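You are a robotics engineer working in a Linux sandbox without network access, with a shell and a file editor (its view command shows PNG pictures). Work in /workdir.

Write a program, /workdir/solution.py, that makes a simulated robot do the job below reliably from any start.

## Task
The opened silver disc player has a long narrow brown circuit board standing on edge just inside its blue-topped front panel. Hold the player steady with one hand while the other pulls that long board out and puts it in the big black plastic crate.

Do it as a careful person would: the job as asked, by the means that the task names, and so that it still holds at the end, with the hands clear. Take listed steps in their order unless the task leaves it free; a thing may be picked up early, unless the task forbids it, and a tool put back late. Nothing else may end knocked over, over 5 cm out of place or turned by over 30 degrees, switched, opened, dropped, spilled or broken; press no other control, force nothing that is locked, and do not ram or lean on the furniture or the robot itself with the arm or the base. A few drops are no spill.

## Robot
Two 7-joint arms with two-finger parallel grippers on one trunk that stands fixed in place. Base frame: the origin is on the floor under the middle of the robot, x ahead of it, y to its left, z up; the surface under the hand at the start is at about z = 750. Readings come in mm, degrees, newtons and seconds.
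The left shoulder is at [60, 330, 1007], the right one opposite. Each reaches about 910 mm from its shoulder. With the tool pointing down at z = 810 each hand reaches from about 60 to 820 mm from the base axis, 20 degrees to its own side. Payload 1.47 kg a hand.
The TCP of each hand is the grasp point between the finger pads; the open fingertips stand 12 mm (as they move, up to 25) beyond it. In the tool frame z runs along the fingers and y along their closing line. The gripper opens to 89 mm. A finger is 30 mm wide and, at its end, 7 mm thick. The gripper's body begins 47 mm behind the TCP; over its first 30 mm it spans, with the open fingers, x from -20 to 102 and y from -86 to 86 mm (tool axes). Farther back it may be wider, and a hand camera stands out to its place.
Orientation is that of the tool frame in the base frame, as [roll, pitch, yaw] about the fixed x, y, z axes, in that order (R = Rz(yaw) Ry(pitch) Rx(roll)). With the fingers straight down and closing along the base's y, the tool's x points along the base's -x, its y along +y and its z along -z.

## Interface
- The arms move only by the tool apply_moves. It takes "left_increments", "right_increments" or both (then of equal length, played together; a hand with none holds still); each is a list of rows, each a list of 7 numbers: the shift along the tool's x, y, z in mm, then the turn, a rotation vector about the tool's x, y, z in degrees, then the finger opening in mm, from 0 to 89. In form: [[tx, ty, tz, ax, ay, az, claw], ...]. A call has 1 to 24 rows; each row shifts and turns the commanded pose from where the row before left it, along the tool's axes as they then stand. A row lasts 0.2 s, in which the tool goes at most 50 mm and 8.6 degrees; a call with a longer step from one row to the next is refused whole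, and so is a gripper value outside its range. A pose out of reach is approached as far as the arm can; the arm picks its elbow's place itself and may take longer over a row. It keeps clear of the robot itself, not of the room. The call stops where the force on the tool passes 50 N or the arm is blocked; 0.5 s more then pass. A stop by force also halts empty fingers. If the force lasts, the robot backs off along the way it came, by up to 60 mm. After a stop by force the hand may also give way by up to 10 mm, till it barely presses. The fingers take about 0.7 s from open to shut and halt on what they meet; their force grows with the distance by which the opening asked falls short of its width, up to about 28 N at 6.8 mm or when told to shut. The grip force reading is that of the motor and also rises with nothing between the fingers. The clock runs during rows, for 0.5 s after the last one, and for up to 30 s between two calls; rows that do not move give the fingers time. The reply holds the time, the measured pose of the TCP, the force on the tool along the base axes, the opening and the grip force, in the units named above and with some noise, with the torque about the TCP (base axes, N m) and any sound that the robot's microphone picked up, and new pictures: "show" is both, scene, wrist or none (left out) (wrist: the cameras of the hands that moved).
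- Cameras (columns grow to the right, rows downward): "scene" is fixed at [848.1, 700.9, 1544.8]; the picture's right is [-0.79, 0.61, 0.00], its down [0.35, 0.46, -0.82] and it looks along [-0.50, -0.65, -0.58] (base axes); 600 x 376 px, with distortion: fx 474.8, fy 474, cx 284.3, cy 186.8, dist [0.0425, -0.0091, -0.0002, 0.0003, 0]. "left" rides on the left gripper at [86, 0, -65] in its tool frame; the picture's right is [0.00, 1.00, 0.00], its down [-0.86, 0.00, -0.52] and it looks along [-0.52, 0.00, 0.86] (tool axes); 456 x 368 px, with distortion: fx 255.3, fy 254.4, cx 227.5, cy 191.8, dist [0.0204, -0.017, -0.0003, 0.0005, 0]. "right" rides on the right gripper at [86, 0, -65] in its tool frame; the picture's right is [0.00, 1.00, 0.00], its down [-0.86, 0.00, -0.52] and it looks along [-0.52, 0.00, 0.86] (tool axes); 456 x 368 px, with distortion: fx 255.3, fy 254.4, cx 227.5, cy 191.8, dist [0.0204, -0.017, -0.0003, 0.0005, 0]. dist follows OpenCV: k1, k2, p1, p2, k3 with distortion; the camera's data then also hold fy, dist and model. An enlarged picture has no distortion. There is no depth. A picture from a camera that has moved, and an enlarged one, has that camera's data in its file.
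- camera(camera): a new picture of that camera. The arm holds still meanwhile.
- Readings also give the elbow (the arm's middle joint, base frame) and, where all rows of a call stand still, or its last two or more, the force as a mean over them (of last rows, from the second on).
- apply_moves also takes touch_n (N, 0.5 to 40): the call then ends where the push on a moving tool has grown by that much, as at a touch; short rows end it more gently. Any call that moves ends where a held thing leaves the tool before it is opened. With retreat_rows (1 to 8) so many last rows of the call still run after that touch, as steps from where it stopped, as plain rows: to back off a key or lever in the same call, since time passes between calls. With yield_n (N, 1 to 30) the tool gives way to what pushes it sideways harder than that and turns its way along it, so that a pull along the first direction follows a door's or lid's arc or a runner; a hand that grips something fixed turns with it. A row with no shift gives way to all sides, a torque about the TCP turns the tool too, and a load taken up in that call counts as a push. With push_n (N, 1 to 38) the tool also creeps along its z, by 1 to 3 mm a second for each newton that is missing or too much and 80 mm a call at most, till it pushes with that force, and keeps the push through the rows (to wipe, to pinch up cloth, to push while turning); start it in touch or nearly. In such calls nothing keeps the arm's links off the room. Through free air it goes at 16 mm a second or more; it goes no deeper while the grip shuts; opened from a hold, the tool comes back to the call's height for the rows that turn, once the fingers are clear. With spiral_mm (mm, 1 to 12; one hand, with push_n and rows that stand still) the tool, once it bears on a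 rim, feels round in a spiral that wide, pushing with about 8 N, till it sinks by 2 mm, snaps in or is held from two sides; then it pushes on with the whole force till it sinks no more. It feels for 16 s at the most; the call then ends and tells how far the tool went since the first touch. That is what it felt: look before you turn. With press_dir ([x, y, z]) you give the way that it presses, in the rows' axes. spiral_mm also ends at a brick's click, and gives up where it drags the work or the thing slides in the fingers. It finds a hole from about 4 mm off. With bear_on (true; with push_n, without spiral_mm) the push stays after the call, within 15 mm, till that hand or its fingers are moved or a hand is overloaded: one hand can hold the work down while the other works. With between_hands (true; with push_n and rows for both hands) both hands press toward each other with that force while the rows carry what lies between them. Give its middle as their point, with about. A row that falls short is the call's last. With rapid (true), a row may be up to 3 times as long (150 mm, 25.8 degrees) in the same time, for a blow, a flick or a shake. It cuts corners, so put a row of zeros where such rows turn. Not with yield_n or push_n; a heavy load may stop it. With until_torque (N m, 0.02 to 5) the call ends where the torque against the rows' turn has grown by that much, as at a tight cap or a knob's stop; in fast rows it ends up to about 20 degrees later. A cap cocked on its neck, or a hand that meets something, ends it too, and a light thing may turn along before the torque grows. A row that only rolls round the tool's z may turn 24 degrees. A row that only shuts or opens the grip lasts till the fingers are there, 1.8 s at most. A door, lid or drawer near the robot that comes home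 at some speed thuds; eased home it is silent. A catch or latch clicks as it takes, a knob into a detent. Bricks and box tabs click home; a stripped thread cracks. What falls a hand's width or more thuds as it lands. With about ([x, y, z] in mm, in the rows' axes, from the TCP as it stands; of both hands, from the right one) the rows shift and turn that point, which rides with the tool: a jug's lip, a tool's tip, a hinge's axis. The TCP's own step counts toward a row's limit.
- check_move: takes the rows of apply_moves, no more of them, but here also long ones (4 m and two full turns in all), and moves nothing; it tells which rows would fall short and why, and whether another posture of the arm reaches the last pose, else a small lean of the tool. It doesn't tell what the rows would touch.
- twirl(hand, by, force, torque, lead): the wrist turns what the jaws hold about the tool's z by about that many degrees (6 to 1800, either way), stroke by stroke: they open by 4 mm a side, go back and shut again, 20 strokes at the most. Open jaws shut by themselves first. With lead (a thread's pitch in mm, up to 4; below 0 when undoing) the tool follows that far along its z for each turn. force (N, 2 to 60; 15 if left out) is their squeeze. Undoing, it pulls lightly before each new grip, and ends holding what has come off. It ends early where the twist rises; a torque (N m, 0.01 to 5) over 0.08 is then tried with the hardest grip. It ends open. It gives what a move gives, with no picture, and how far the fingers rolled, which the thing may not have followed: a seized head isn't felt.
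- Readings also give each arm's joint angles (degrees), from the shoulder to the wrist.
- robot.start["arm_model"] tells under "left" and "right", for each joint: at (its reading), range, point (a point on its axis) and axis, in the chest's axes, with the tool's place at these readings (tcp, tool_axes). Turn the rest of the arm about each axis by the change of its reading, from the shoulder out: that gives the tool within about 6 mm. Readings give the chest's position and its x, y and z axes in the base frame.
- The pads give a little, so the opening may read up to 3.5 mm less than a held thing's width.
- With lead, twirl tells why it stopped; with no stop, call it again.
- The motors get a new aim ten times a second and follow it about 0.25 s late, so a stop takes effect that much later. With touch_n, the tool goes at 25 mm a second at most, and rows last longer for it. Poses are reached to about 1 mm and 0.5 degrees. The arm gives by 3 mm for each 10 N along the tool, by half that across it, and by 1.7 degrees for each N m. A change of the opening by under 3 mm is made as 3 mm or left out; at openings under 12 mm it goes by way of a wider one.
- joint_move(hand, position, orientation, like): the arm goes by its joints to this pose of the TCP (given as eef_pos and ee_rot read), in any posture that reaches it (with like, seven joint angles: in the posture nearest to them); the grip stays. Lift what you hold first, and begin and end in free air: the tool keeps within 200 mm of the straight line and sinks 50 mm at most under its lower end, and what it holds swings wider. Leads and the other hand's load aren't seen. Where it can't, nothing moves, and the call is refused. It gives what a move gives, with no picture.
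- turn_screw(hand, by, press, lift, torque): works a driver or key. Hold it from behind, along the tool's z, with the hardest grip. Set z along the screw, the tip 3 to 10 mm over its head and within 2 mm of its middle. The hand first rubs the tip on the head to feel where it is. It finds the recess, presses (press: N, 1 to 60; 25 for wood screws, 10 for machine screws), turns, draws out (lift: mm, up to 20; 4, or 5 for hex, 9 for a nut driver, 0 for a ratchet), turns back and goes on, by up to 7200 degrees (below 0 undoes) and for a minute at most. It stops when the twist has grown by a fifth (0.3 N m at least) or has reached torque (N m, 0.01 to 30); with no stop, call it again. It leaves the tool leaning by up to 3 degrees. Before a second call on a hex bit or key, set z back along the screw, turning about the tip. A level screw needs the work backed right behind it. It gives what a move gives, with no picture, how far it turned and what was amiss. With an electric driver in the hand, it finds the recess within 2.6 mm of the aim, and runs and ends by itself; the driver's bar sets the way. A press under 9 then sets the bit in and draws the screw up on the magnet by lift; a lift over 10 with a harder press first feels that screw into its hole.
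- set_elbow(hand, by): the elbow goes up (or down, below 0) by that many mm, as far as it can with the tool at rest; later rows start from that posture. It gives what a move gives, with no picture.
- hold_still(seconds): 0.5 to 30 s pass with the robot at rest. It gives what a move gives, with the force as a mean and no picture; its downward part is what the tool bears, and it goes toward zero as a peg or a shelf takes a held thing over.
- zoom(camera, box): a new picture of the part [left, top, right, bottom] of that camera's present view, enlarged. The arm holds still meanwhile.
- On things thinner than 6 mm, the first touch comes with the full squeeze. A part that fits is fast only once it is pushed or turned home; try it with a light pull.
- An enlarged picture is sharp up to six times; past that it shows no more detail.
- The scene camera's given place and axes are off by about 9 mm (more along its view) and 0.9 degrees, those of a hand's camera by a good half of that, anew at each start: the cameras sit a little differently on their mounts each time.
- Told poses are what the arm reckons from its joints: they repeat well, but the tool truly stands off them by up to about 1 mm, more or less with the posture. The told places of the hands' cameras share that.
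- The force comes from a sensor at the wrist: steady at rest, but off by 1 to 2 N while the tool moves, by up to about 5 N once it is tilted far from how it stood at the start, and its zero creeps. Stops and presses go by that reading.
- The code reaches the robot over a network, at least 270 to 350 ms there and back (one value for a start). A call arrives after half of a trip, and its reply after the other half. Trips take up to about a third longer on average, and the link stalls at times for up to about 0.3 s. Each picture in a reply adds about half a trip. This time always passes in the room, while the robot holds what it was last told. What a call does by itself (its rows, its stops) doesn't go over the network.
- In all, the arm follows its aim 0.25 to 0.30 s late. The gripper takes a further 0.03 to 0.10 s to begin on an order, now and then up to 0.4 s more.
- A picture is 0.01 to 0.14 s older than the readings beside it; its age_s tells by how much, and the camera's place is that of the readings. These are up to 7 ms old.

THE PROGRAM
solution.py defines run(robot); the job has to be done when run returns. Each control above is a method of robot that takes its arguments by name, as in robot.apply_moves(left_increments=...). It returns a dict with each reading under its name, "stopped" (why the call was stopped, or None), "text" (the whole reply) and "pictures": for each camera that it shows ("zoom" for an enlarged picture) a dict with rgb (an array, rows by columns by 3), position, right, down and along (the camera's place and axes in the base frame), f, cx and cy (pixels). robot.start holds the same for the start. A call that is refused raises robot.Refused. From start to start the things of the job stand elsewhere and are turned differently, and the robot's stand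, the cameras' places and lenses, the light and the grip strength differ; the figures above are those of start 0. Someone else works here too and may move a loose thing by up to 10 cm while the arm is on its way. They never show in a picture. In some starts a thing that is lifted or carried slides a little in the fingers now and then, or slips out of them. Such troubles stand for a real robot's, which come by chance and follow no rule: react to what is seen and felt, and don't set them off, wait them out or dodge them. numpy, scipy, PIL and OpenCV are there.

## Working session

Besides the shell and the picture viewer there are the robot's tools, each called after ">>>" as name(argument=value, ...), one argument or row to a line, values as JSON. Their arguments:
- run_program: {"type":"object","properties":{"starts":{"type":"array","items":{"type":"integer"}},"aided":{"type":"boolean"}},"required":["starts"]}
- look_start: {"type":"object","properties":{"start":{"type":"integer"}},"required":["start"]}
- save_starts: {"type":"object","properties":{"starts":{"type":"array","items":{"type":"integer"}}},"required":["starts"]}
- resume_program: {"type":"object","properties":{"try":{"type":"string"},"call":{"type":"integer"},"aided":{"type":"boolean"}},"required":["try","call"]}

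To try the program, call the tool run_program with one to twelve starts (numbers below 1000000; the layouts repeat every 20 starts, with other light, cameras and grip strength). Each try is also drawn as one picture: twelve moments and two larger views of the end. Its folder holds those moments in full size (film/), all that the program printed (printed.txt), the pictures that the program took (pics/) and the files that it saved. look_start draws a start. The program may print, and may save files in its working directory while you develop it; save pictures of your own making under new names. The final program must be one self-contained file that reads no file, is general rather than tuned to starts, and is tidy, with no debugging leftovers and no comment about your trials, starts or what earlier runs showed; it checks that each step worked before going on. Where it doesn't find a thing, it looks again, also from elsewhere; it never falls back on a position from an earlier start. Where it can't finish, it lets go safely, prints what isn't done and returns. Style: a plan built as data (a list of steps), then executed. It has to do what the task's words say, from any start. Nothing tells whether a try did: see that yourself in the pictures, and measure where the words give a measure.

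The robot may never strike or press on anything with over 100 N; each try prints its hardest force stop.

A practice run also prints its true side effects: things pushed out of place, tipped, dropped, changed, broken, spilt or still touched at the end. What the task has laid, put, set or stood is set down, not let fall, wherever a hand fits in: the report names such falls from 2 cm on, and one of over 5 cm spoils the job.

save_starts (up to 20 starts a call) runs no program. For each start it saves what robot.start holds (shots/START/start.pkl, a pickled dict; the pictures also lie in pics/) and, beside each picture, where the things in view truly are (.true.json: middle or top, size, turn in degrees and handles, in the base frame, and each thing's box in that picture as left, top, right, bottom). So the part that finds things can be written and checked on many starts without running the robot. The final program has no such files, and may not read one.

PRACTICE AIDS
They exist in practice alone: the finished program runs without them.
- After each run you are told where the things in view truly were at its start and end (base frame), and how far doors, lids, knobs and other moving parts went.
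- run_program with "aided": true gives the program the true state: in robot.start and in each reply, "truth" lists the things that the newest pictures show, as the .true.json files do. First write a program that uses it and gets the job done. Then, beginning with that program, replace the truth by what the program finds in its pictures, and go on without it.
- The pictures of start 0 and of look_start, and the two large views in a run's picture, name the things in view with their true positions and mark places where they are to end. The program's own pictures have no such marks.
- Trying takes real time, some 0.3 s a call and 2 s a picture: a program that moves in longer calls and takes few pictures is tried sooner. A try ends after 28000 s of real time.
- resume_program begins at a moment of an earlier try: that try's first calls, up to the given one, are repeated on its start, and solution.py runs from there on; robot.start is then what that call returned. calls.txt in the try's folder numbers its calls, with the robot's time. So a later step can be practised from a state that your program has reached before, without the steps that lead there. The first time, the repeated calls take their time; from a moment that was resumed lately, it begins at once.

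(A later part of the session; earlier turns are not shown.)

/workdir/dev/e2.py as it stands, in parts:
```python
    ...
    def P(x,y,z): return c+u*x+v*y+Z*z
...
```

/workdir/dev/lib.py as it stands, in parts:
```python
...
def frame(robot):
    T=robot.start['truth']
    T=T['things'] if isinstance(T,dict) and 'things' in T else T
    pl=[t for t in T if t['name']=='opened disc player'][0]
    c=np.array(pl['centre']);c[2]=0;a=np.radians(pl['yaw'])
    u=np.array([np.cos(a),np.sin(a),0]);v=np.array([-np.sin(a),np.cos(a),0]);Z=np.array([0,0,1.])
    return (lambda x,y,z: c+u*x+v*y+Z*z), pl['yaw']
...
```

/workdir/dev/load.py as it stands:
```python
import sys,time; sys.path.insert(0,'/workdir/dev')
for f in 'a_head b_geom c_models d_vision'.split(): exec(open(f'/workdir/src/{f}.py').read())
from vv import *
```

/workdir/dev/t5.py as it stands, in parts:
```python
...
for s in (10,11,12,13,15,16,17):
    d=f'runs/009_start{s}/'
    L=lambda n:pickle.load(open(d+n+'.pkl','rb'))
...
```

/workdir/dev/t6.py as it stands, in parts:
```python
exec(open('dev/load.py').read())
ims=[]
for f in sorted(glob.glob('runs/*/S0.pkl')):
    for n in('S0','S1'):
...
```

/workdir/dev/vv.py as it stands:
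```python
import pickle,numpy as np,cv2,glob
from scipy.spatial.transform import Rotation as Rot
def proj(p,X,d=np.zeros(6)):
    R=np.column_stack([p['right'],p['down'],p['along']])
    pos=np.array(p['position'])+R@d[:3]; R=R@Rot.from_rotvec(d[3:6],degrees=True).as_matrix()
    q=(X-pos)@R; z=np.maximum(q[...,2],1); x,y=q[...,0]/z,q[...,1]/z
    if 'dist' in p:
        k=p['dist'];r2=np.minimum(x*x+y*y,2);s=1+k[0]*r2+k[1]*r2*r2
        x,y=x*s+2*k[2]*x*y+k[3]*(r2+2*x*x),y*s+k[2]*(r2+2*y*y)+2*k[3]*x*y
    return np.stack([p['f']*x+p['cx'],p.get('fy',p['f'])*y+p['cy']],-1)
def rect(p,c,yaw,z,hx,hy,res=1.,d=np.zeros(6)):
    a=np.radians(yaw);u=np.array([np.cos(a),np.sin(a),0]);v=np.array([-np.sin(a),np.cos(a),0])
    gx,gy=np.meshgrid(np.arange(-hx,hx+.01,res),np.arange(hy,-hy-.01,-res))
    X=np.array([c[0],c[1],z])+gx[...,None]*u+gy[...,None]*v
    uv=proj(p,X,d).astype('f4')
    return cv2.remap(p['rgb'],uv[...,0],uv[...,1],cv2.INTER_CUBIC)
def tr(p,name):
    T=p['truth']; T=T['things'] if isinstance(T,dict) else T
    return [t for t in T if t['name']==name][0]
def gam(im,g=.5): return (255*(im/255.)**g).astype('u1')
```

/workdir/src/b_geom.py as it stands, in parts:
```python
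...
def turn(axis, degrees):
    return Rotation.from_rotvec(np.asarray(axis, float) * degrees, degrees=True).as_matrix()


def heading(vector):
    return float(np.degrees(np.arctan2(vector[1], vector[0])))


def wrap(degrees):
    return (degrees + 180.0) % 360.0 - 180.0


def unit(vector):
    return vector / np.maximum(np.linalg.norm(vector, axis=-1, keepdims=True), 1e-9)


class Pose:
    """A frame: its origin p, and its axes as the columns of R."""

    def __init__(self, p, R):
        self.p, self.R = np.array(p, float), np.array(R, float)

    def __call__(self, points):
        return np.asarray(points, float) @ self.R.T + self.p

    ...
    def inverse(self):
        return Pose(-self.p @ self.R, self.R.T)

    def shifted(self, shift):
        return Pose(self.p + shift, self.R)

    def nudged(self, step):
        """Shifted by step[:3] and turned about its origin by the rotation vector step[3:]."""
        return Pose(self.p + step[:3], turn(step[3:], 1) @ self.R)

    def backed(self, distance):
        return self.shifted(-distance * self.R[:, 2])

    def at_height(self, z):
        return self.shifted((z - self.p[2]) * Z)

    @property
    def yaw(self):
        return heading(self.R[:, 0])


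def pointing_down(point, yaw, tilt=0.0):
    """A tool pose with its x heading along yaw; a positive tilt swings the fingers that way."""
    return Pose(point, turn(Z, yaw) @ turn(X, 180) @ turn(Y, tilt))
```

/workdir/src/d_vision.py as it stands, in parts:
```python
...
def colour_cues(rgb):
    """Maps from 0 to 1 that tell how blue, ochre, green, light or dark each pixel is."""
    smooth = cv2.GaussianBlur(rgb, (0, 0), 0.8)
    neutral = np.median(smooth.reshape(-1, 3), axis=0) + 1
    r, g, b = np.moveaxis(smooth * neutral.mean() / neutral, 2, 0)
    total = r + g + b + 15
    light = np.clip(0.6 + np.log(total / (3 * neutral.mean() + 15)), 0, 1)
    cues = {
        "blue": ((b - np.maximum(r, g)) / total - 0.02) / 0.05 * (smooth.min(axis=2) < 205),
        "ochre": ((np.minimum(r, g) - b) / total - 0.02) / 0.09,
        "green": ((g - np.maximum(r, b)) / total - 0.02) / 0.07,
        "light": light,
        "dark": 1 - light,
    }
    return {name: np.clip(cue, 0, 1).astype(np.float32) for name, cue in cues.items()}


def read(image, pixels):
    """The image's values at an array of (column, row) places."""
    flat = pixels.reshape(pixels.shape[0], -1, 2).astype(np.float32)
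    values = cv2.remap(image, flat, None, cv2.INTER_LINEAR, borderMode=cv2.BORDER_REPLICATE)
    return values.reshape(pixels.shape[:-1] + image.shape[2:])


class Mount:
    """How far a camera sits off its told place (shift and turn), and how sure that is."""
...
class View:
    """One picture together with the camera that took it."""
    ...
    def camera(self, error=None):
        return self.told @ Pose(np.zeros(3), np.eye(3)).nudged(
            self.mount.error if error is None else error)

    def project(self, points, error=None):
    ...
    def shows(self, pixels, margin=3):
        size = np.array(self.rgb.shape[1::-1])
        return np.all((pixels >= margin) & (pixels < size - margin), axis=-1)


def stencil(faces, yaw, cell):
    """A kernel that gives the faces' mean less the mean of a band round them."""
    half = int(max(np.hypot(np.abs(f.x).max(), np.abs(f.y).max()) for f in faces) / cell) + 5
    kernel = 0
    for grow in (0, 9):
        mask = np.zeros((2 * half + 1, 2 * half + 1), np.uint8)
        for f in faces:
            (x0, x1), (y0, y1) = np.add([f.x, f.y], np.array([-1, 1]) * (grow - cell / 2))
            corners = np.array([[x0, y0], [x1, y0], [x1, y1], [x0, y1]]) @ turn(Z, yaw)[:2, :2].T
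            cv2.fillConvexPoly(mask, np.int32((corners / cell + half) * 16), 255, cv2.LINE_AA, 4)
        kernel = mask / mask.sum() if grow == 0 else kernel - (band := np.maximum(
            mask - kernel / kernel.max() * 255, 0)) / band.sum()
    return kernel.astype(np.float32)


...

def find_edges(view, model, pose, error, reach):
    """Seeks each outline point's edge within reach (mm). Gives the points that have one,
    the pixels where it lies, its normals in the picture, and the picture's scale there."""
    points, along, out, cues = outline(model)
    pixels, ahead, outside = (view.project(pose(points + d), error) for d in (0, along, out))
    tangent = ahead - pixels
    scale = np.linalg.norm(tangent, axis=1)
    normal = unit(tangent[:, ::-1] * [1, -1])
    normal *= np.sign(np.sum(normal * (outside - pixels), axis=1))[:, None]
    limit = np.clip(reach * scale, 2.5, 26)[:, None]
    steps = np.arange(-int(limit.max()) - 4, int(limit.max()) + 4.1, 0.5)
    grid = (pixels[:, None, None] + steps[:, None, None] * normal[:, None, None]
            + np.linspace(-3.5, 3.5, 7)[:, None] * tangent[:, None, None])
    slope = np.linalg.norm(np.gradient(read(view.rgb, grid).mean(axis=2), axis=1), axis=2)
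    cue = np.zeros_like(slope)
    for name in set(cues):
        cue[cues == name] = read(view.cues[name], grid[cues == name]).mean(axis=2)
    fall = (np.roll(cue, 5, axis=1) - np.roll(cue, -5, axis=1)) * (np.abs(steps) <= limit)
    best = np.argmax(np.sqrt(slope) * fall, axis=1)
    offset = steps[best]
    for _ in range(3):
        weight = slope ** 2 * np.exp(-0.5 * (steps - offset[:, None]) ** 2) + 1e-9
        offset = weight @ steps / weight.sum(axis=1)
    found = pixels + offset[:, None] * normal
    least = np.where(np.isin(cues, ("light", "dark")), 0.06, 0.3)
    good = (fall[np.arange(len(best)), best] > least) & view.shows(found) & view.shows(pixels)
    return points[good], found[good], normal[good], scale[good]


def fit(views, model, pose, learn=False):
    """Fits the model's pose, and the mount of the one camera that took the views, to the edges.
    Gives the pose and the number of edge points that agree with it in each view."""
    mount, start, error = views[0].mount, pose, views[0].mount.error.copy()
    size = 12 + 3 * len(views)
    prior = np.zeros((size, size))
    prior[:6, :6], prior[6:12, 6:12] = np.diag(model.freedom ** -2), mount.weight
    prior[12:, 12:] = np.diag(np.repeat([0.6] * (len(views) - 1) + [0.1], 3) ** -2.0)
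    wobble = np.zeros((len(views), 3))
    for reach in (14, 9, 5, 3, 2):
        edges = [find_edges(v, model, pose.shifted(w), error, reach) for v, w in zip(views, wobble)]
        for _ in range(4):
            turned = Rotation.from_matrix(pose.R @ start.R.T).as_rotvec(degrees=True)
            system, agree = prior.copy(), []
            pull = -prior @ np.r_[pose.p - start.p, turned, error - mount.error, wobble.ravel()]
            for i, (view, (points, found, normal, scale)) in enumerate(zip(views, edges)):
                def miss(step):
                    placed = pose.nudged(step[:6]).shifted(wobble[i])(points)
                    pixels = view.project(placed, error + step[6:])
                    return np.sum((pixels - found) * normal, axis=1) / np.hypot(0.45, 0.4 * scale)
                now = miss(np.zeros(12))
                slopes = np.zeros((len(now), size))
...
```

View /workdir/dev/m.png

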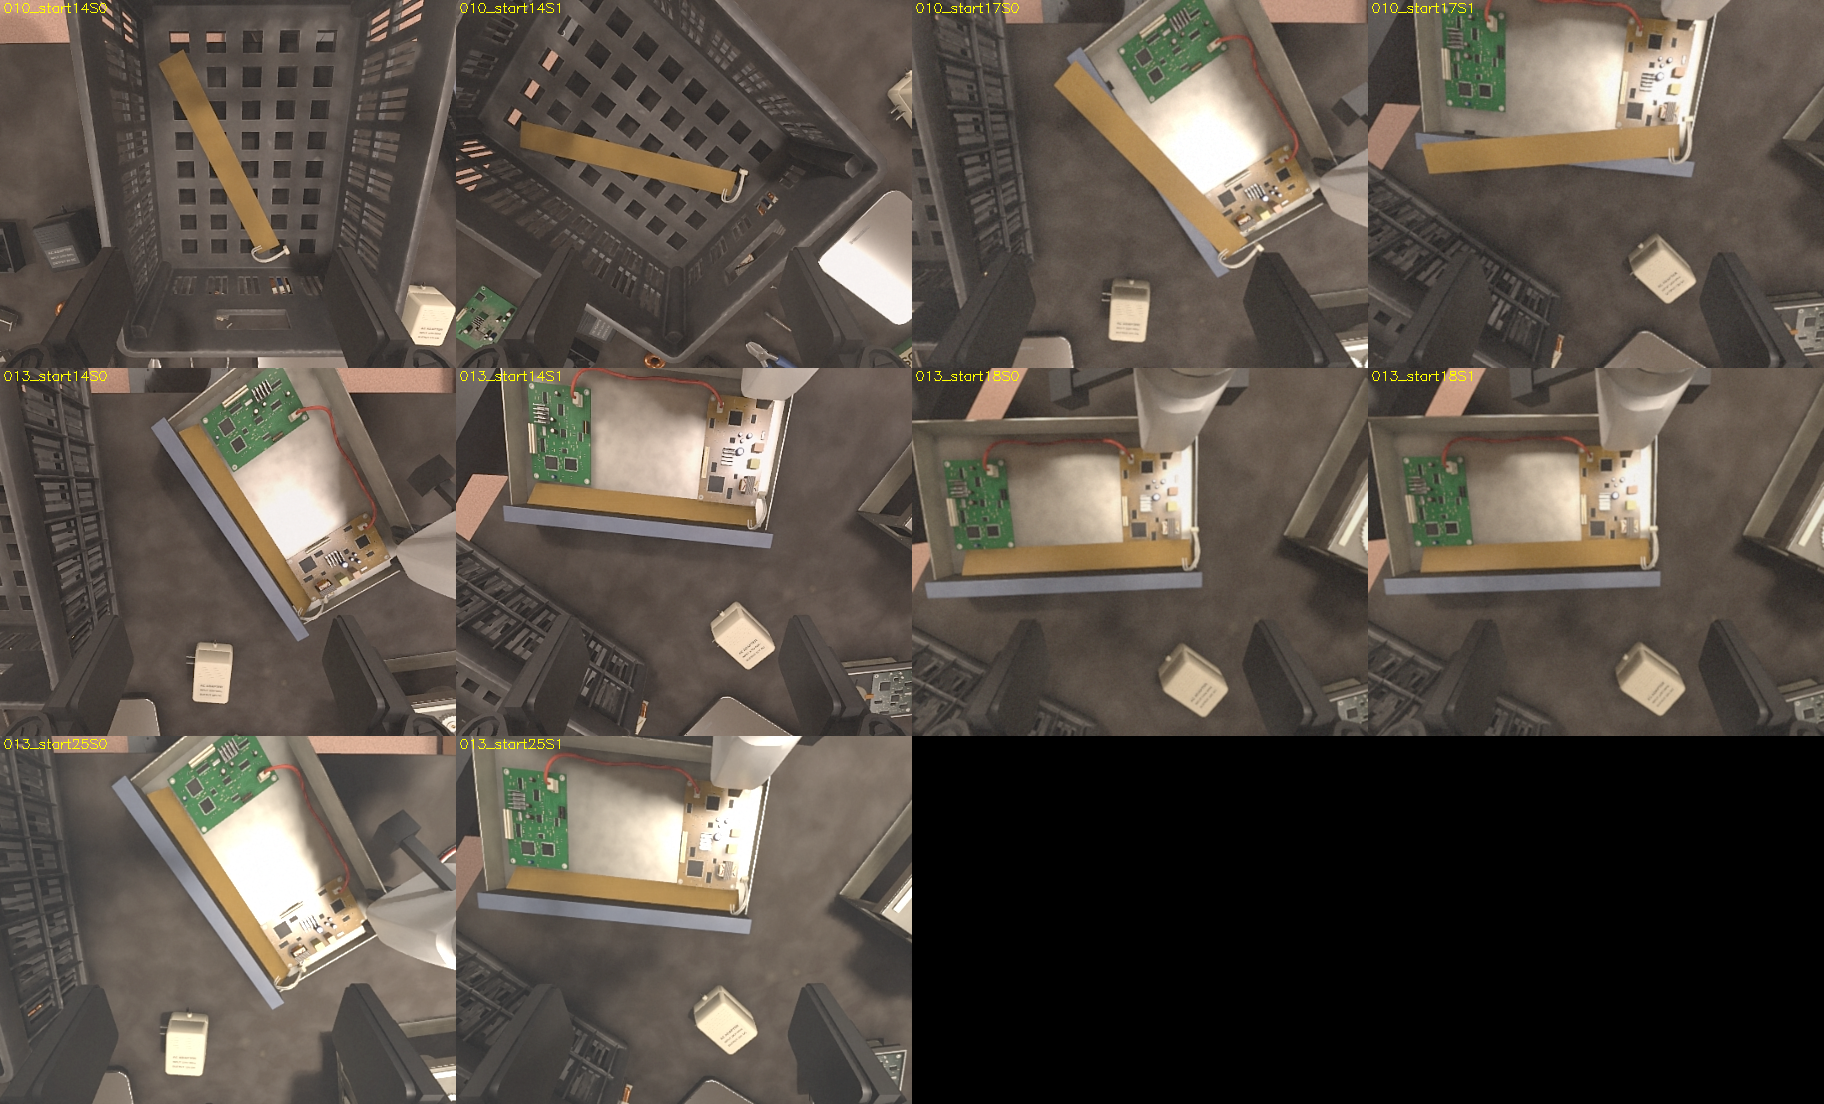

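```bash
cd /workdir && cat runs/*/log.txt runs/*/printed.txt | grep -a -i -E "^STOP|^stop" | sed 's/[0-9.]\+/N/g; s/\[[^]]*\]//g' | sort | uniq -c | sort -rn | head -12; sed -n 1,30p dev/place.py; ls runs/013_start14/pics | head -5; head -c 700 runs/013_start14/pics/$(ls runs/013_start14/pics | grep json | head -1); head -8 runs/013_start14/calls.txt | cut -c1-200
```

```text
     18 STOP stopped in row N (right hand): the force on the tool changed by as much as was asked; the commanded pose now lies on the row's line, as far along as the tool got
      8 STOP stopped in row N (right hand): the held thing left the tool; the commanded pose is now the measured one
      5 stop right  stopped in row N (right hand): the force on the tool changed by as much as was asked; the  
      2 stop right  stopped in row N (right hand): the held thing left the tool; the commanded pose is now the 
      2 stop  stopped in row N (right hand): the force on the tool changed by as muc 
      2 STOP stopped in row N (left hand): the force on the tool changed by as much as was asked; the commanded pose now lies on the row's line, as far along as the tool got
      1 stopped in row N (left hand): the force on the tool passed its limit at N N (the readings are from after the stop); the commanded pose is now the measured one  
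import numpy as np, itertools
from scipy.spatial.transform import Rotation as Rot
exec(open('dev/lib.py').read())
P=lambda x,y,z:np.array([x,y,z],float)
def box(x,y,z,n=4): return np.array(list(itertools.product(np.linspace(*x,2),np.linspace(*y,2),np.linspace(*z,n))))
hand=np.vstack([box((-38,38),(-55,55),(-150,-60),8),box((-20,20),(-65,65),(-75,-25)),box((-70,-38),(-22,22),(-125,-75)),box((70,104),(-16,16),(-82,-48)),box((-15,15),(-28,28),(-25,25)),
  [[46*np.cos(a),46*np.sin(a),z] for a in np.radians(range(0,360,30)) for z in range(-290,-149,10)]])
board=np.vstack([box((-88,-86),(-164,156),(762,800),2),box((-75,-65),(-171,-162),(753,759),2)])
for th,zt in((25,783),(40,786),(50,789)):
  p,R=wiregrip(P,0,theta=th,s0=10,ztip=zt)
  H=p+hand@R.T
  for roll in(0,10,20,30):
    best=[]
    for yaw in range(-45,46,3):
      Q=Rot.from_euler('z',90+yaw,degrees=True).as_matrix()@Rot.from_euler('y',-roll,degrees=True).as_matrix()
      B=board@Q.T;h=H@Q.T;dz=754-B[:,2].min();h[:,2]+=dz
      A=np.vstack([B,h[h[:,2]<935]])
      ext=A.max(0)-A.min(0); cl=(np.array([372,272])-ext[:2])/2
      best.append((round(cl.min()),yaw,np.round(cl),np.round((p@Q.T)[:2]-(A.max(0)+A.min(0))[:2]/2),round(h[:,2].min())))
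    print(th,roll,max(best,key=lambda b:b[0]))
000_left.json
000_left.png
000_right.json
000_right.png
000_scene.json
{"position": [257.9, 185.1, 1203.0], "right": [0.0007, 1.0, 0.0014], "down": [0.8564, -0.0013, 0.5164], "along": [0.5164, 0.0008, -0.8564], "f": 255.3, "cx": 227.5, "cy": 191.8, "fy": 254.4, "dist": [0.0204, -0.017, -0.0003, 0.0005, 0], "model": "radial", "age_s": 0.041}1 1.8 s apply_moves
2 4.6 s apply_moves
3 6.0 s apply_moves
4 8.5 s apply_moves
5 9.8 s apply_moves
6 11.2 s apply_moves
7 14.0 s apply_moves
8 17.7 s apply_moves
```

```bash
cd /workdir && cat > src/c_models.py <<'E'


# ---------------------------------------------------------------- what the things look like

# A level rectangle in a thing's own frame, and the cue that sets it off from what is round it.
Face = namedtuple("Face", "cue x y z")

# period: the turn after which it looks the same; freedom: how far a fit may shift and turn it;
# proof: how many edge points a picture must confirm for the thing to count as found.
Model = namedtuple("Model", "name faces period freedom proof")
STANDING = np.array([50.0, 50.0, 1.0, 0.05, 0.05, 10.0])
LOOSE = np.array([50.0, 50.0, 25.0, 30.0, 30.0, 10.0])

# The player's frame lies on the table under its middle; x runs from the front panel to the rear.
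PLAYER = Model("disc player", [
    Face("blue", (-108, -88), (-175, 175), 56),
    Face("ochre", (-58, 77), (-157.5, -72.5), 11),
    Face("green", (-54, 66), (80, 160), 11),
], 360, STANDING, 40)

# The crate's frame lies on the table under its middle; x runs along its length.
CRATE = Model("crate", [
    Face("light", (-185, 185), (-148, -139), 172),
    Face("light", (-185, 185), (139, 148), 172),
    Face("light", (-198.5, -189), (-135, 135), 172),
    Face("light", (189, 198.5), (-135, 135), 172),
    *(Face("dark", (x - 12.5, x + 12.5), (y - 12.5, y + 12.5), 13)
      for x in 42.6 * np.arange(-3.5, 4) for y in 48.4 * np.arange(-2, 3)),
], 180, STANDING, 120)

# The board's frame lies in its middle; z stands out of the face that carries the wire loop,
# y runs away from the loop's end, and x points to the edge that is lowest in the player.
BOARD = Model("board", [Face("ochre", (-19, 19), (-160, 160), 0)], 180, LOOSE, 22)
SLOT = Pose([-87, -4, 31], turn(Y, 90))
LOOP = polyline([[-8.5, -149, 1], [-21, -149, 1], [-26.5, -153, 6], [-21, -159.5, 17],
                 [-9, -163.5, 22], [1, -164, 22], [25, -163, 17]], 2.0)
LOOP_WAY = turn(X, 36) @ Z
LOOP_THICKNESS = 5.0
E
python - <<'E'
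s=open('/workdir/src/b_geom.py').read()
s=s.replace('''class Pose:''','''def rotation_vector(matrix):
    return Rotation.from_matrix(matrix).as_rotvec(degrees=True)


def polyline(corners, spacing):
    """Evenly spaced points along a line through the corners."""
    corners = np.array(corners, float)
    lengths = np.r_[0, np.cumsum(np.linalg.norm(np.diff(corners, axis=0), axis=1))]
    places = np.arange(0, lengths[-1], spacing)
    return np.column_stack([np.interp(places, lengths, column) for column in corners.T])


class Pose:''')
s=s.replace('''    def nudged(self''','''    def turned(self, axis, degrees):
        """Turned about one of its own axes."""
        return Pose(self.p, self.R @ turn(axis, degrees))

    def nudged(self''')
s=s.replace('''    @property
    def yaw''','''    def gap(self, other):
        """The distance and the angle between two poses."""
        return (np.linalg.norm(other.p - self.p),
                np.linalg.norm(rotation_vector(self.R.T @ other.R)))

    @property
    def yaw''')
open('/workdir/src/b_geom.py','w').write(s)

s=open('/workdir/src/d_vision.py').read()
a=s.index('def stencil'); b=s.index('def find_edges')
s=s[:a]+'''def corners(face, grow=0.0):
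    (x0, x1), (y0, y1) = np.add([face.x, face.y], [-grow, grow])
    return np.array([[x0, y0, face.z], [x1, y0, face.z], [x1, y1, face.z], [x0, y1, face.z]])


def stencil(faces, yaw, cell):
    """A kernel that gives the faces' mean less the mean of a band round them."""
    half = int(max(np.hypot(*corners(f).T[:2]).max() for f in faces) / cell) + 5
    masks = np.zeros((2, 2 * half + 1, 2 * half + 1), np.uint8)
    for (mask, grow), face in itertools.product(zip(masks, (0, 9)), faces):
        shape = (corners(face, grow - cell / 2) @ turn(Z, yaw).T)[:, :2] / cell + half
        cv2.fillConvexPoly(mask, np.int32(shape * 16), 255, cv2.LINE_AA, 4)
    inside, band = masks[0], cv2.subtract(masks[1], masks[0])
    return np.float32(inside / inside.sum() - band / band.sum())


def search(views, model, height=TABLE, near=None, cell=4.0):
    """The place and yaw at that height where the model suits the pictures best."""
    low, high = ((0, -750), (950, 750)) if near is None else (near.p[:2] - 380, near.p[:2] + 380)
    gx, gy = np.meshgrid(*(np.arange(a, b, cell) for a, b in zip(low, high)))
    layers = []
    for (cue, z), faces in itertools.groupby(model.faces, lambda f: (f.cue, f.z)):
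        plane = np.stack([gx, gy, np.full_like(gx, height + z)], axis=-1)
        layers.append((list(faces), sum(view.contrast(cue, plane) for view in views)))
    if near is None:
        yaws, allowed = np.arange(0, model.period, 3), True
    else:
        yaws = near.yaw + np.arange(-39, 40, 3)
        allowed = np.hypot(gx - near.p[0], gy - near.p[1]) < 150
    best = (-np.inf, None)
    for yaw in yaws:
        score = allowed * sum(
            cv2.filter2D(values, -1, stencil(faces, yaw, cell), borderType=cv2.BORDER_CONSTANT)
            for faces, values in layers)
        at = np.unravel_index(np.argmax(score), score.shape)
        if score[at] > best[0]:
            best = (score[at], Pose([gx[at], gy[at], height], turn(Z, yaw)))
    return best[1]


def outline(model):
    """Points along the faces' edges, with the edges' directions, the ways out and the cues."""
    rows = []
    for face in model.faces:
        for a, b in zip(corners(face), np.roll(corners(face), -1, axis=0)):
            length, along = np.linalg.norm(b - a), unit(b - a)
            count = 0 if length < 15 else max(2, int(length / 13))
            rows += [(a + (b - a) * (i + 0.5) / count, along, np.cross(along, Z), face.cue)
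                     for i in range(count)]
    return [np.array(column) for column in zip(*rows)]


'''+s[b:]
s=s.replace('''        return np.all((pixels >= margin) & (pixels < size - margin), axis=-1)
''','''        return np.all((pixels >= margin) & (pixels < size - margin), axis=-1)

    def contrast(self, cue, plane):
        """The cue on a grid of points, less its mean in their neighbourhood; 0 out of sight."""
        pixels = self.project(plane)
        seen = self.shows(pixels).astype(np.float32)
        values = read(self.cues[cue], pixels) * seen
        around = cv2.blur(values, (31, 31)) / np.maximum(cv2.blur(seen, (31, 31)), 1e-3)
        return (values - around) * seen
''')
s=s.replace('''    """Maps from 0 to 1 that tell how blue, ochre, green, light or dark each pixel is."""''','''    """Maps from 0 to 1: how blue, ochre, green, light, dark or like a white wire a pixel is."""''')
s=s.replace('''    cues = {
''','''    ridge = cv2.morphologyEx(np.log(b + 10), cv2.MORPH_TOPHAT, np.ones((9, 9)))
    cues = {
''').replace('''        "dark": 1 - light,
''','''        "dark": 1 - light,
        "wire": cv2.dilate(ridge, np.ones((3, 3))),
''')
s=s.replace("            turned = Rotation.from_matrix(pose.R @ start.R.T).as_rotvec(degrees=True)\n","            turned = rotation_vector(pose.R @ start.R.T)\n").replace("(14, 9, 5, 3, 2)","(14, 14, 9, 5, 3, 2)")
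s+='''

def best_fit(views, model, guesses):
    """Of the fits that start at the guesses, the one that most edge points agree with."""
    return max((fit(views, model, guess) for guess in guesses), key=lambda found: sum(found[1]))


class Standing:
    """A thing that stands on the table, followed from picture to picture."""

    def __init__(self, model):
        self.model, self.pose, self.views = model, None, []

    def follow(self, view, learn=False):
        """Takes in a new picture and tells whether it shows the thing. Earlier pictures of the
        same camera help, unless the thing has been moved since."""
        guesses = [search([view], self.model, near=self.pose)]
        if self.pose is not None:
            guesses.insert(0, self.pose)
        pose, (agree,) = best_fit([view], self.model, guesses)
        if agree < self.model.proof:
            return False
        if self.pose is None or np.any(np.greater(pose.gap(self.pose), (15, 2))):
            self.views = []
        self.views.append(view)
        views = [earlier for earlier in self.views if earlier.mount is view.mount]
        self.pose, _ = fit(views[-4:], self.model, pose, learn)
        return True


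def find_board(views, slot):
    """The pose of the board wherever it stands or lies, or None if it is not to be seen."""
    guesses = [slot] + [search(views, BOARD, TABLE + height) for height in (15, 55, 110, 170)]
    pose, agree = best_fit(views, BOARD, guesses)
    if sorted(agree)[-2] < BOARD.proof:
        return None

    def wire_shown(way_round):
        return sum(read(view.cues["wire"], view.project(way_round(LOOP))).mean() for view in views)

    return max((pose.turned(Y, a).turned(Z, b) for a in (0, 180) for b in (0, 180)), key=wire_shown)
'''
open('/workdir/src/d_vision.py','w').write(s)
E
cat > dev/t7.py <<'E'
exec(open('dev/load.py').read())
np.set_printoptions(precision=1,suppress=True,linewidth=200)
ims=[]
sets=[(f.replace('S0.pkl',''),['S0','S1']) for f in sorted(glob.glob('runs/*/S0.pkl'))]+[(f'runs/009_start{s}/',n) for s in (10,12,15) for n in(['L1','L2'],['C1','C6'],['C6','C6'])]
for d,ns in sets:
    s=int(d.split('start')[1][:-1]); c=np.array((384,188) if s%20 in(1,3,5,7,9,11,13) else (384,238)); P=Pose([*c,750],turn(Z,124))
    m=Mount(3,.3); vs=[View(pickle.load(open(d+n+'.pkl','rb')),m) for n in ns]; t=time.time()
    G=[P@SLOT]+[search(vs,BOARD,TABLE+h) for h in(15,55,110,170)]
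    n=[fit(vs,BOARD,g)[1] for g in G]
    b=find_board(vs,P@SLOT); o=f'{d[5:]} {ns[0]} {n}'
    if b is not None:
        q=P.inverse()@b; w=[round(float(sum(read(v.cues["wire"], v.project(b.turned(Y,a).turned(Z,e)(LOOP))).mean() for v in vs)),2) for a in(0,180) for e in(0,180)]
        o+=f' {q.p} x{q.R[:,0].round(2).tolist()} yaw {heading(q.R[:,1])-90:.1f} {w}'
        if ns[0]=='S0':
          for v in vs:
            im=gam(v.rgb,.7)
            for u in v.project(b(np.vstack([outline(BOARD)[0],LOOP[::2]]))): cv2.circle(im,tuple(np.int32(u+.5)),0,(255,0,0),-1)
            ims.append(im[:280])
    print(o)
while len(ims)%4: ims.append(ims[0]*0)
cv2.imwrite('dev/m.png',np.vstack([np.hstack(ims[i:i+4]) for i in range(0,len(ims),4)][:4])[...,::-1])
E
time python dev/t7.py
```

```text
010_start14/ S0 [[0, 0], [52, 52], [52, 52], [52, 52], [52, 52]] [-392.1  232.7    7.2] x[0.99, -0.13, -0.02] yaw -7.5 [1.81, 0.36, 0.43, 0.23]
010_start17/ S0 [[46, 51], [47, 51], [47, 51], [47, 51], [47, 51]] [-91.1   5.4  62.4] x[0.98, 0.18, -0.04] yaw 10.4 [1.44, 0.27, 0.5, 0.17]
013_start14/ S0 [[15, 7], [45, 43], [44, 39], [38, 33], [33, 33]] [-73.9  -4.    1.3] x[-0.87, 0.0, -0.5] yaw 0.1 [0.77, 0.32, 0.64, 0.19]
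013_start18/ S0 [[21, 21], [47, 46], [43, 42], [37, 36], [28, 30]] [-71.2 -13.4  21. ] x[-0.98, -0.04, -0.18] yaw 1.4 [1.16, 0.1, 1.01, 0.19]
013_start25/ S0 [[44, 45], [49, 25], [28, 29], [41, 38], [16, 38]] [-71.   -6.1  21.3] x[0.73, 0.01, -0.69] yaw -0.2 [1.45, 0.29, 0.59, 0.06]
009_start10/ L1 [[0, 30], [0, 33], [0, 28], [9, 3], [1, 2]]
009_start10/ C1 [[0, 0], [0, 52], [0, 52], [0, 52], [0, 31]]
009_start10/ C6 [[0, 0], [52, 52], [52, 52], [52, 52], [31, 31]] [-373.6  278.6   19.3] x[0.99, -0.1, -0.01] yaw -5.8 [1.75, 0.14, 0.19, 0.12]
009_start12/ L1 [[1, 29], [0, 27], [2, 28], [7, 3], [1, 2]]
009_start12/ C1 [[0, 0], [0, 52], [0, 52], [0, 39], [0, 32]]
009_start12/ C6 [[0, 0], [52, 52], [52, 52], [39, 39], [32, 32]] [-364.8  273.1   10.5] x[1.0, -0.1, -0.02] yaw -5.5 [1.69, 0.13, 0.23, 0.12]
009_start15/ L1 [[3, 29], [0, 30], [1, 25], [0, 24], [4, 10]]
009_start15/ C1 [[1, 14], [0, 0], [0, 0], [0, 0], [0, 0]]
009_start15/ C6 [[14, 14], [10, 10], [0, 0], [0, 0], [0, 0]]
real	0m32.838s
user	0m32.857s
sys	0m0.080s
```

```bash
cd /workdir && cat > src/e_room.py <<'E'


# ---------------------------------------------------------------- what is in the way

RIM, CRATE_FLOOR, CRATE_INSIDE = TABLE + 170, TABLE + 12, np.array([189.0, 139.0])

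# Boxes as ranges of x, y and z in each thing's own frame.
PLAYER_BOXES = np.array([
    [(-108, -88), (-175, 175), (0, 56)], [(100, 102), (-175, 175), (0, 52)],
    [(-88, 102), (-175, -173), (0, 25)], [(-88, 102), (173, 175), (0, 40)],
    [(-88, 102), (-175, 175), (0, 2)],
    [(-58, 77), (-158, -72), (0, 11)], [(-42, 72), (-157, -85), (0, 34)],
    [(-54, 66), (80, 160), (0, 11)], [(-42, 62), (85, 158), (0, 24)],
], float)
CRATE_BOXES = np.array([
    [(-200, -189), (-150, 150), (0, 170)], [(189, 200), (-150, 150), (0, 170)],
    [(-200, 200), (-150, -139), (0, 170)], [(-200, 200), (139, 150), (0, 170)],
    *([x, y, (0, 170)] for x in ((-200, -172), (172, 200)) for y in ((-150, -122), (122, 150))),
], float)
SLAB_BOXES = np.array([[(-19, 19), (-160, 160), (-1, 1)]], float)


def skin(box, spacing):
    """Points all over a box's surface."""
    axes = [np.linspace(a, b, int(np.ceil((b - a) / spacing)) + 1) for a, b in box]
    points = np.array(list(itertools.product(*axes)))
    return points[np.any((points == points.min(axis=0)) | (points == points.max(axis=0)), axis=1)]


BOARD_SHAPE = np.vstack([skin(SLAB_BOXES[0], 19), LOOP, skin([(22, 28), (-167, -158), (12, 22)], 10)])
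FINGER = np.vstack([skin([(-15, 15), (0, 7), (-30, 0)], 3.75),
                    skin([(-15, 15), (0, 14), (-50, -30)], 7.5)])
HAND_BODY = np.vstack([skin(box, 19) for box in (
    [(-20, 20), (-65, 65), (-75, -25)], [(-38, 38), (-55, 55), (-150, -60)],
    [(-70, -38), (-22, 22), (-125, -75)], [(70, 104), (-16, 16), (-82, -48)],
    [(-38, 38), (-38, 38), (-250, -150)])])


def tip_length(opening):
    """How far the fingertips stand beyond the TCP."""
    return 25.0 - 13.0 * (opening / 89.0) ** 2


def fingers(opening):
    finger = FINGER + [0, opening / 2, tip_length(opening)]
    return np.vstack([finger, finger * [1, -1, 1]])


def clearance(points, *solids):
    """The least distance from the points to the solids, each a pose with its boxes."""
    least = np.inf
    for pose, boxes in solids:
        local = pose.inverse()(points)[:, None]
        beyond = np.maximum(boxes[..., 0] - local, local - boxes[..., 1])
        distance = np.linalg.norm(np.maximum(beyond, 0), axis=2) + np.minimum(beyond.max(axis=2), 0)
        least = min(least, distance.min())
    return least
E
cat > src/f_plan.py <<'E'


# ---------------------------------------------------------------- choosing a grip and a route

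# widths: what the gripper may read when it holds; slack: how far short a touch may stop it.
Grip = namedtuple("Grip", "merit pose opening widths slack in_hand")
Route = namedtuple("Route", "over entered inside down")


def loop_grips(board, solids):
    """Pinches of the wire loop from above. Their level closing line rolls the board upright."""
    lean = np.degrees(np.arctan2(board.R[2, 2], -board.R[2, 0]))
    upright = board.turned(Y, lean if abs(lean) < 110 else lean + 180)
    wire, yaw = board(LOOP), heading(upright.R @ LOOP_WAY)
    for tilt in (25, 15, 5):
        on_leg = pointing_down(board([-13, -162, 20]), yaw, tilt)
        choices = []
        for aside, depth in itertools.product(np.arange(-9, 12.1, 1.5), np.arange(5, 20, 2)):
            pose = on_leg.shifted(on_leg.R @ [aside, 0, depth - 25])
            x, y, z = pose.inverse()(wire).T
            cover = np.minimum(15 - np.abs(x), 25 - z)
            between = y[cover > -LOOP_THICKNESS / 2]
            opening = max(14.0, np.ptp(between) + LOOP_THICKNESS + 7)
            pose = pose.shifted(pose.R[:, 1] * (between.min() + between.max()) / 2)
            room = min(clearance(pose(fingers(opening)), *solids, (board, SLAB_BOXES)),
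                       clearance(pose(fingers(LOOP_THICKNESS)), (board, SLAB_BOXES)))
            bite = np.clip(cover, 0, 8).sum()
            if room > 1 and bite > 30:
                merit = min(bite, 110) + 15 * min(room, 3) + 2 * tilt - opening
                choices.append((merit, pose, opening, wire[cover > 0].mean(axis=0)))
        if choices:
            merit, pose, opening, pivot = max(choices, key=lambda choice: choice[0])
            held = upright.shifted(pivot - upright(board.inverse()(pivot)))
            for half_turn in (0, 180):
                tool = pose.turned(Z, half_turn)
                yield Grip(merit - half_turn / 10, tool, opening, (2, 10), 4, tool.inverse() @ held)


def edge_grips(board, solids):
    """Pinches across the width of a board that lies about flat."""
    face_up = board if board.R[2, 2] > 0 else board.turned(Y, 180)
    if face_up.R[2, 2] < np.cos(np.radians(40)):
        return
    opening, depth = 52.0, 6.0
    for along, quarter_turn in itertools.product(range(-90, 91, 30), (-90, 90)):
        on_face = Pose(face_up([0, along, 0]), face_up.R).turned(X, 180).turned(Z, quarter_turn)
        pose = on_face.backed(tip_length(opening) - depth)
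        above, below = (clearance(pose.backed(back)(fingers(opening)), *solids)
                        for back in (depth + 2, 0))
        if above > 1:
            merit = 300 + 8 * np.clip(below, -2, 3) - abs(along) / 3
            yield Grip(merit, pose, opening, (31, 42), depth + 5, pose.inverse() @ board)


def way_up(hand, tool, in_hand):
    """Poses that take the board straight up, drawn toward the shoulder where the reach ends."""
    rise = max(RIM + 55 - (tool @ in_hand)(BOARD_SHAPE)[:, 2].min(), 0.0)
    inward = unit((hand.shoulder - tool.p) * [1, 1, 0])
    poses = [tool]
    for _ in range(6):
        higher = poses[-1].shifted(rise / 6 * Z)
        drawn_in = (higher.shifted(distance * inward) for distance in range(0, 60, 3))
        poses.append(next(filter(hand.reaches, drawn_in), higher))
    return poses[1:]


def route_to(hand, tool, grip, crate):
    """The roomiest way to lay the held board level on the crate's floor, or None."""
    board = tool @ grip.in_hand
    along = board.R[:, 1]
    level = turn(unit(np.cross(Z, along)), np.degrees(np.arcsin(along[2]))) @ board.R
    load = grip.in_hand(BOARD_SHAPE)
    everything = np.vstack([load, fingers(grip.opening)[::3], HAND_BODY])

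    def centred(pose, points):
        local = crate.inverse()(points)
        return pose.shifted(crate.R @ ((local.min(axis=0) + local.max(axis=0)) * [-0.5, -0.5, 0]))

    routes = []
    for spin, roll in itertools.product(range(-180, 180, 3), (-24, -12, 0, 12, 24)):
        laid = Pose(crate.p, turn(Z, spin) @ level).turned(Y, roll)
        down = laid @ grip.in_hand.inverse()
        down = down.shifted((CRATE_FLOOR - down(everything)[:, 2].min()) * Z)
        sunk = down(everything)[down(everything)[:, 2] < RIM + 15]
        down = centred(down, sunk)
        entry = centred(down, down(load))
        entered = entry.shifted((RIM - entry(load)[:, 2].max()) * Z)
        over = entry.shifted((RIM + 55 - entry(load)[:, 2].min()) * Z)
        route = Route(over, entered, down.at_height(entered.p[2] - 25), down)
        if all(map(hand.reaches, route)):
            room = min(clearance(pose(everything), (crate, CRATE_BOXES)) for pose in route[1:])
            twist = abs(hand.twist(down) - hand.twist(tool))
            if room > 6:
                routes.append((min(room, 30) - 0.04 * twist + 10 * laid.R[2, 2], route))
    return max(routes, key=lambda scored: scored[0])[1] if routes else None


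def choose_grip(hand, board, player, crate, missed=()):
    """The best grip with which this hand can take the board and lay it in the crate, or None."""
    solids = (player, PLAYER_BOXES), (crate, CRATE_BOXES)

    def worth(grip):
        return grip.merit - 60 * sum(max(grip.pose.gap(pose)) < 8 for pose in missed)

    grips = [*edge_grips(board, solids), *loop_grips(board, solids)]
    for grip in sorted(grips, key=worth, reverse=True):
        lift = way_up(hand, grip.pose, grip.in_hand)
        if (all(map(hand.reaches, [grip.pose, grip.pose.backed(120), *lift]))
                and clearance(grip.pose(HAND_BODY), *solids) > 4
                and route_to(hand, lift[-1], grip, crate)):
            return grip
    return None


def choose_hold(hand, player):
    """Where this hand pinches the player's rear wall, with its camera toward the wall's middle."""
    spots = [pointing_down(player([101, y, 43]), player.yaw - 90 * np.sign(y)) for y in (-125, 125)]
    spots = [spot for spot in spots if hand.reaches(spot) and hand.reaches(spot.backed(120))]
    return max(spots, key=lambda spot: hand.side * spot.p[1], default=None)
E
cat > src/g_hand.py <<'E'


# ---------------------------------------------------------------- the hands

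class Setback(Exception):
    """A step did not work out."""


class Slipped(Setback):
    """The board is no longer in the fingers."""


class Hand:
    """One arm with its gripper and its camera."""

    CAMERA, CAMERA_TILT = np.array([86.0, 0.0, -65.0]), 31.0
    WRIST_BACK, WRIST_ASIDE, LONGEST_STRETCH = 247.0, 76.0, 630.0

    def __init__(self, robot, name, readings):
        self.robot, self.name, self.readings = robot, name, readings
        self.side = 1 if name == "left" else -1
        chest = Pose(readings["chest position"], np.transpose(readings["chest axes"]))
        self.shoulder = chest(readings["arm_model"][name]["point"][0])
        self.standby = pointing_down([380, 400 * self.side, 1120], -90 * self.side)
        self.mount = Mount(4.0, 0.4)
        self.opening = 89.0

    @property
    def pose(self):
        turned = Rotation.from_euler("xyz", self.readings[f"{self.name}_ee_rot"], degrees=True)
        return Pose(self.readings[f"{self.name}_eef_pos"], turned.as_matrix())

    @property
    def width(self):
        return self.readings[f"{self.name}_gripper_width"]

    @property
    def force(self):
        return np.array(self.readings[f"{self.name}_force"], float)

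    def twist(self, pose):
        """The tool's heading against the arm's, counted within the wrist's one turn."""
        bearing = heading(pose.backed(self.WRIST_BACK).p - self.shoulder)
        return wrap(pose.yaw - bearing + 20 * self.side) - 20 * self.side

    def reaches(self, pose):
        x, y, z = pose.backed(self.WRIST_BACK).inverse()(self.shoulder)
        stretch = np.hypot(np.hypot(x, y) - self.WRIST_ASIDE, z)
        return 200 < stretch < self.LONGEST_STRETCH and abs(self.twist(pose) + 15 * self.side) < 155

    def way(self, a, b, pace):
        """Poses along the straight line from a to b that never turn the wrist past its stop."""
        spin = self.twist(b) - self.twist(a)
        spin += wrap(b.yaw - a.yaw - spin)
        rest = rotation_vector(a.R.T @ turn(Z, -spin) @ b.R)
        count = int(max(a.gap(b)[0] / pace, (abs(spin) + np.linalg.norm(rest)) / 7.5)) + 1
        return [Pose(a.p + (b.p - a.p) * share, turn(Z, spin * share) @ a.R @ turn(rest, share))
                for share in np.arange(1, count + 1) / count]

    def play(self, steps, **options):
        """Plays shifts and turns in the tool's axes; tells whether a touch ended them."""
        rows = [[*map(float, step), float(self.opening)] for step in steps]
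        for first in range(0, len(rows), 24):
            increments = {f"{self.name}_increments": rows[first:first + 24]}
            self.readings.update(self.robot.apply_moves(**increments, **options))
            stop = self.readings["stopped"]
            if stop and "left the tool" in stop:
                raise Slipped("the board has slipped out of the fingers")
            if stop and "as much as was asked" not in stop:
                raise Setback(stop)
            if stop:
                return True
        return False

    def move(self, *goals, pace=40.0, **options):
        """Goes through the goals; tells whether a touch stopped it on the way."""
        poses = [self.pose]
        for goal in goals:
            poses += self.way(poses[-1], goal, pace)
        steps = [np.r_[a.inverse()(b.p), rotation_vector(a.R.T @ b.R)]
                 for a, b in zip(poses, poses[1:])]
        touched = self.play(steps, **options)
        if not touched and np.any(np.greater(self.pose.gap(goals[-1]), (10, 5))):
            raise Setback(f"the {self.name} hand did not get where it was sent")
        return touched

    def push(self, shift, rows):
        """Shifts the aim, whether or not the hand can follow."""
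        self.play([np.r_[shift @ self.pose.R / rows, 0, 0, 0]] * rows)

    def open(self, opening):
        self.opening = opening
        self.play(np.zeros((2, 6)))

    def shut(self):
        """Shuts the fingers and lets the hand centre itself on what they meet."""
        self.opening = 0.0
        self.play(np.zeros((12, 6)), yield_n=1)

    def withdraw(self, height):
        """Backs out along the fingers, then rises to that height."""
        if self.pose.p[2] < height - 25:
            self.move(self.pose.backed(25), pace=8)
            self.move(*rising(self, self.pose, height - self.pose.p[2]), pace=25)

    def look(self):
        return View(self.robot.camera(camera=self.name)["pictures"][self.name], self.mount)

    def look_at(self, target, yaw, lean, distance=350.0):
        """Takes a picture of the target from about the side of that yaw, leaning by so much."""
        bearing = heading(target - self.shoulder)
        pose = pointing_down(target, bearing + np.clip(wrap(yaw - bearing), -120, 120),
                             self.CAMERA_TILT - lean)
        sight = pose.turned(Y, -self.CAMERA_TILT).R[:, 2]
        pose = pose.shifted(-distance * sight - pose.R @ self.CAMERA)
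        self.opening = 89.0
        self.move(within_reach(self, pose.at_height(max(pose.p[2], RIM + 70))))
        return self.look()
E
python - <<'E'
s=open('/workdir/src/f_plan.py').read()
a=s.index('def way_up'); b=s.index('def route_to')
s=s[:a]+'''def way_up(hand, tool, in_hand):
    """Poses that lift the held board well above the crate's rim."""
    return hand.rising(tool, RIM + HEADROOM - (tool @ in_hand)(BOARD_SHAPE)[:, 2].min())


'''+s[b:]
s=s.replace("RIM + 55 - entry","RIM + HEADROOM - entry").replace('Route = namedtuple("Route", "over entered inside down")\n','Route = namedtuple("Route", "over entered inside down")\nHEADROOM = 55.0\n')
open('/workdir/src/f_plan.py','w').write(s)
s=open('/workdir/src/g_hand.py').read()
s=s.replace('''    def way(self''','''    def within_reach(self, pose):
        """The pose, drawn toward the shoulder as far as it takes to reach it."""
        inward = unit((self.shoulder - pose.p) * [1, 1, 0])
        return next(filter(self.reaches, (pose.shifted(d * inward) for d in range(0, 200, 3))), pose)

    def rising(self, pose, rise):
        """Poses that go up as straight as the reach allows."""
        return [self.within_reach(pose.shifted(up * Z)) for up in np.linspace(0, max(rise, 0), 4)[1:]]

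    def way(self''').replace("rising(self, self.pose,","self.rising(self.pose,").replace("within_reach(self, pose.at_height","self.within_reach(pose.at_height")
open('/workdir/src/g_hand.py','w').write(s)
E
sed -i "s/'a_head b_geom c_models d_vision'/'a_head b_geom c_models d_vision e_room f_plan g_hand'/" dev/load.py
cat > dev/t8.py <<'E'
exec(open('dev/load.py').read())
np.set_printoptions(precision=1,suppress=True,linewidth=200)
st=pickle.load(open('shots/0/start.pkl','rb'))
H={n:Hand(None,n,st) for n in('left','right')}
def stretch(h,pose):
    x,y,z=pose.backed(247).inverse()(h.shoulder); return round(np.hypot(np.hypot(x,y)-76,z))
def show(tag,h,b,P,C):
    t=time.time(); g=choose_grip(h,b,P,C)
    if g is None: print(tag,h.name,None,round(time.time()-t,1)); return
    q=P.inverse()@g.pose; tilt=np.degrees(np.arccos(-q.R[2,2])); z=q.R[:,2]; x=q.R[:,0]*np.sign(q.R[0,0])
    cor=q.p+25*z-15*x; o=cor-z*(57-cor[2])/-z[2]; s0=(o-[-86,-153,57])@turn(Z,-36)
    up=way_up(h,g.pose,g.in_hand); r=route_to(h,up[-1],g,C); ev=np.vstack([g.in_hand(BOARD_SHAPE),fingers(g.opening),HAND_BODY])
    L=r.down@g.in_hand
    print(tag,h.name,f'm{g.merit:.0f} tilt{tilt:.0f} yaw{q.yaw:.0f} s0,n{s0[:2]} ztip{cor[2]+750:.0f} op{g.opening:.0f} room{clearance(g.pose(fingers(g.opening)),(P,PLAYER_BOXES),(b,SLAB_BOXES)):.1f} st{stretch(h,g.pose)} tw{h.twist(g.pose):.0f} in',[round(np.hypot(*(u.p-g.pose.p)[:2])) for u in up],
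      '| over',r.over.p-C.p,'down',r.down.p-C.p,f'yaw{r.down.yaw:.0f} tw{h.twist(r.down):.0f} st{stretch(h,r.over)} lean{np.degrees(np.arcsin(L.R[2,2])):.0f}',[round(clearance(p(ev),(C,CRATE_BOXES))) for p in r],round(time.time()-t,1))
if __name__=='__main__':
  for c in((434,288),(384,188),(384,238)):
    P=Pose([*c,750],turn(Z,124)); C=Pose([c[0]+16,c[1]-420.5,750],np.eye(3))
    for n in H:
        show(str(c),H[n],P@SLOT,P,C); hp=choose_hold(H[n],P); print('   hold',None if hp is None else (hp.p,round(H[n].twist(hp)),stretch(H[n],hp)))
  for tag,b in(('46',Pose([-72.7,-.7,16.7],turn(Y,90-46))),('64',Pose([-68.3,-7.6,20.7],turn(Z,1.5)@turn(Y,90-64))),('top',Pose([-91,5,57],turn(Z,10))),('table',Pose([-170,5,1],turn(Z,10)))):
    show(tag,H['right'],P@b,P,C)
E
time python dev/t8.py
```

```text
(434, 288) left m146 tilt25 yaw-36 s0,n[10.3  0.4] ztip781 op14 room2.9 st481 tw99 in [0, 0, 0] | over [-142.7  -70.3  282.5] down [-113.6  -33.3   69.5] yaw-104 tw-51 st493 lean-0 [68, 18, 10, 10] 1.3
   hold (array([481.2, 441.6, 793. ]), -161, 361)
(434, 288) right None 0.3
   hold (array([273.9, 301.8, 793. ]), -37, 592)
(384, 188) left m146 tilt25 yaw-36 s0,n[10.3  0.4] ztip781 op14 room2.9 st464 tw111 in [0, 0, 0] | over [-142.7  -70.3  282.5] down [-113.6  -33.3   69.5] yaw-104 tw-41 st552 lean-0 [68, 18, 10, 10] 1.2
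   hold (array([431.2, 341.6, 793. ]), -148, 297)
(384, 188) right m146 tilt25 yaw-36 s0,n[10.3  0.4] ztip781 op14 room2.9 st599 tw46 in [0, 0, 12] | over [142.7  70.3 282.5] down [113.6  33.3  69.5] yaw76 tw72 st453 lean0 [68, 18, 10, 10] 1.7
   hold (array([223.9, 201.8, 793. ]), -39, 482)
(384, 238) left m146 tilt25 yaw-36 s0,n[10.3  0.4] ztip781 op14 room2.9 st446 tw106 in [0, 0, 0] | over [-142.7  -70.3  282.5] down [-113.6  -33.3   69.5] yaw-104 tw-44 st511 lean-0 [68, 18, 10, 10] 1.3
   hold (array([431.2, 391.6, 793. ]), -155, 302)
(384, 238) right None 0.3
   hold (array([223.9, 251.8, 793. ]), -40, 530)
46 right None 0.3
64 right None 0.3
top right m324 tilt0 yaw-80 s0,n[-107.7  135.3] ztip797 op52 room6.0 st542 tw-9 in [0, 0, 0] | over [ -0.2  -5.3 240.6] down [-0.2 -3.8 32.6] yaw17 tw-6 st372 lean90 [63, 30, 30, 30] 2.0
table right m304 tilt0 yaw-80 s0,n[-214.8  130.6] ztip741 op52 room7.0 st457 tw-2 in [0, 0, 0] | over [-55.3 -29.  240.6] down [-55.3 -23.4  32.6] yaw23 tw-1 st327 lean90 [65, 34, 34, 34] 1.9
real	0m11.033s
user	0m11.064s
sys	0m0.075s
```

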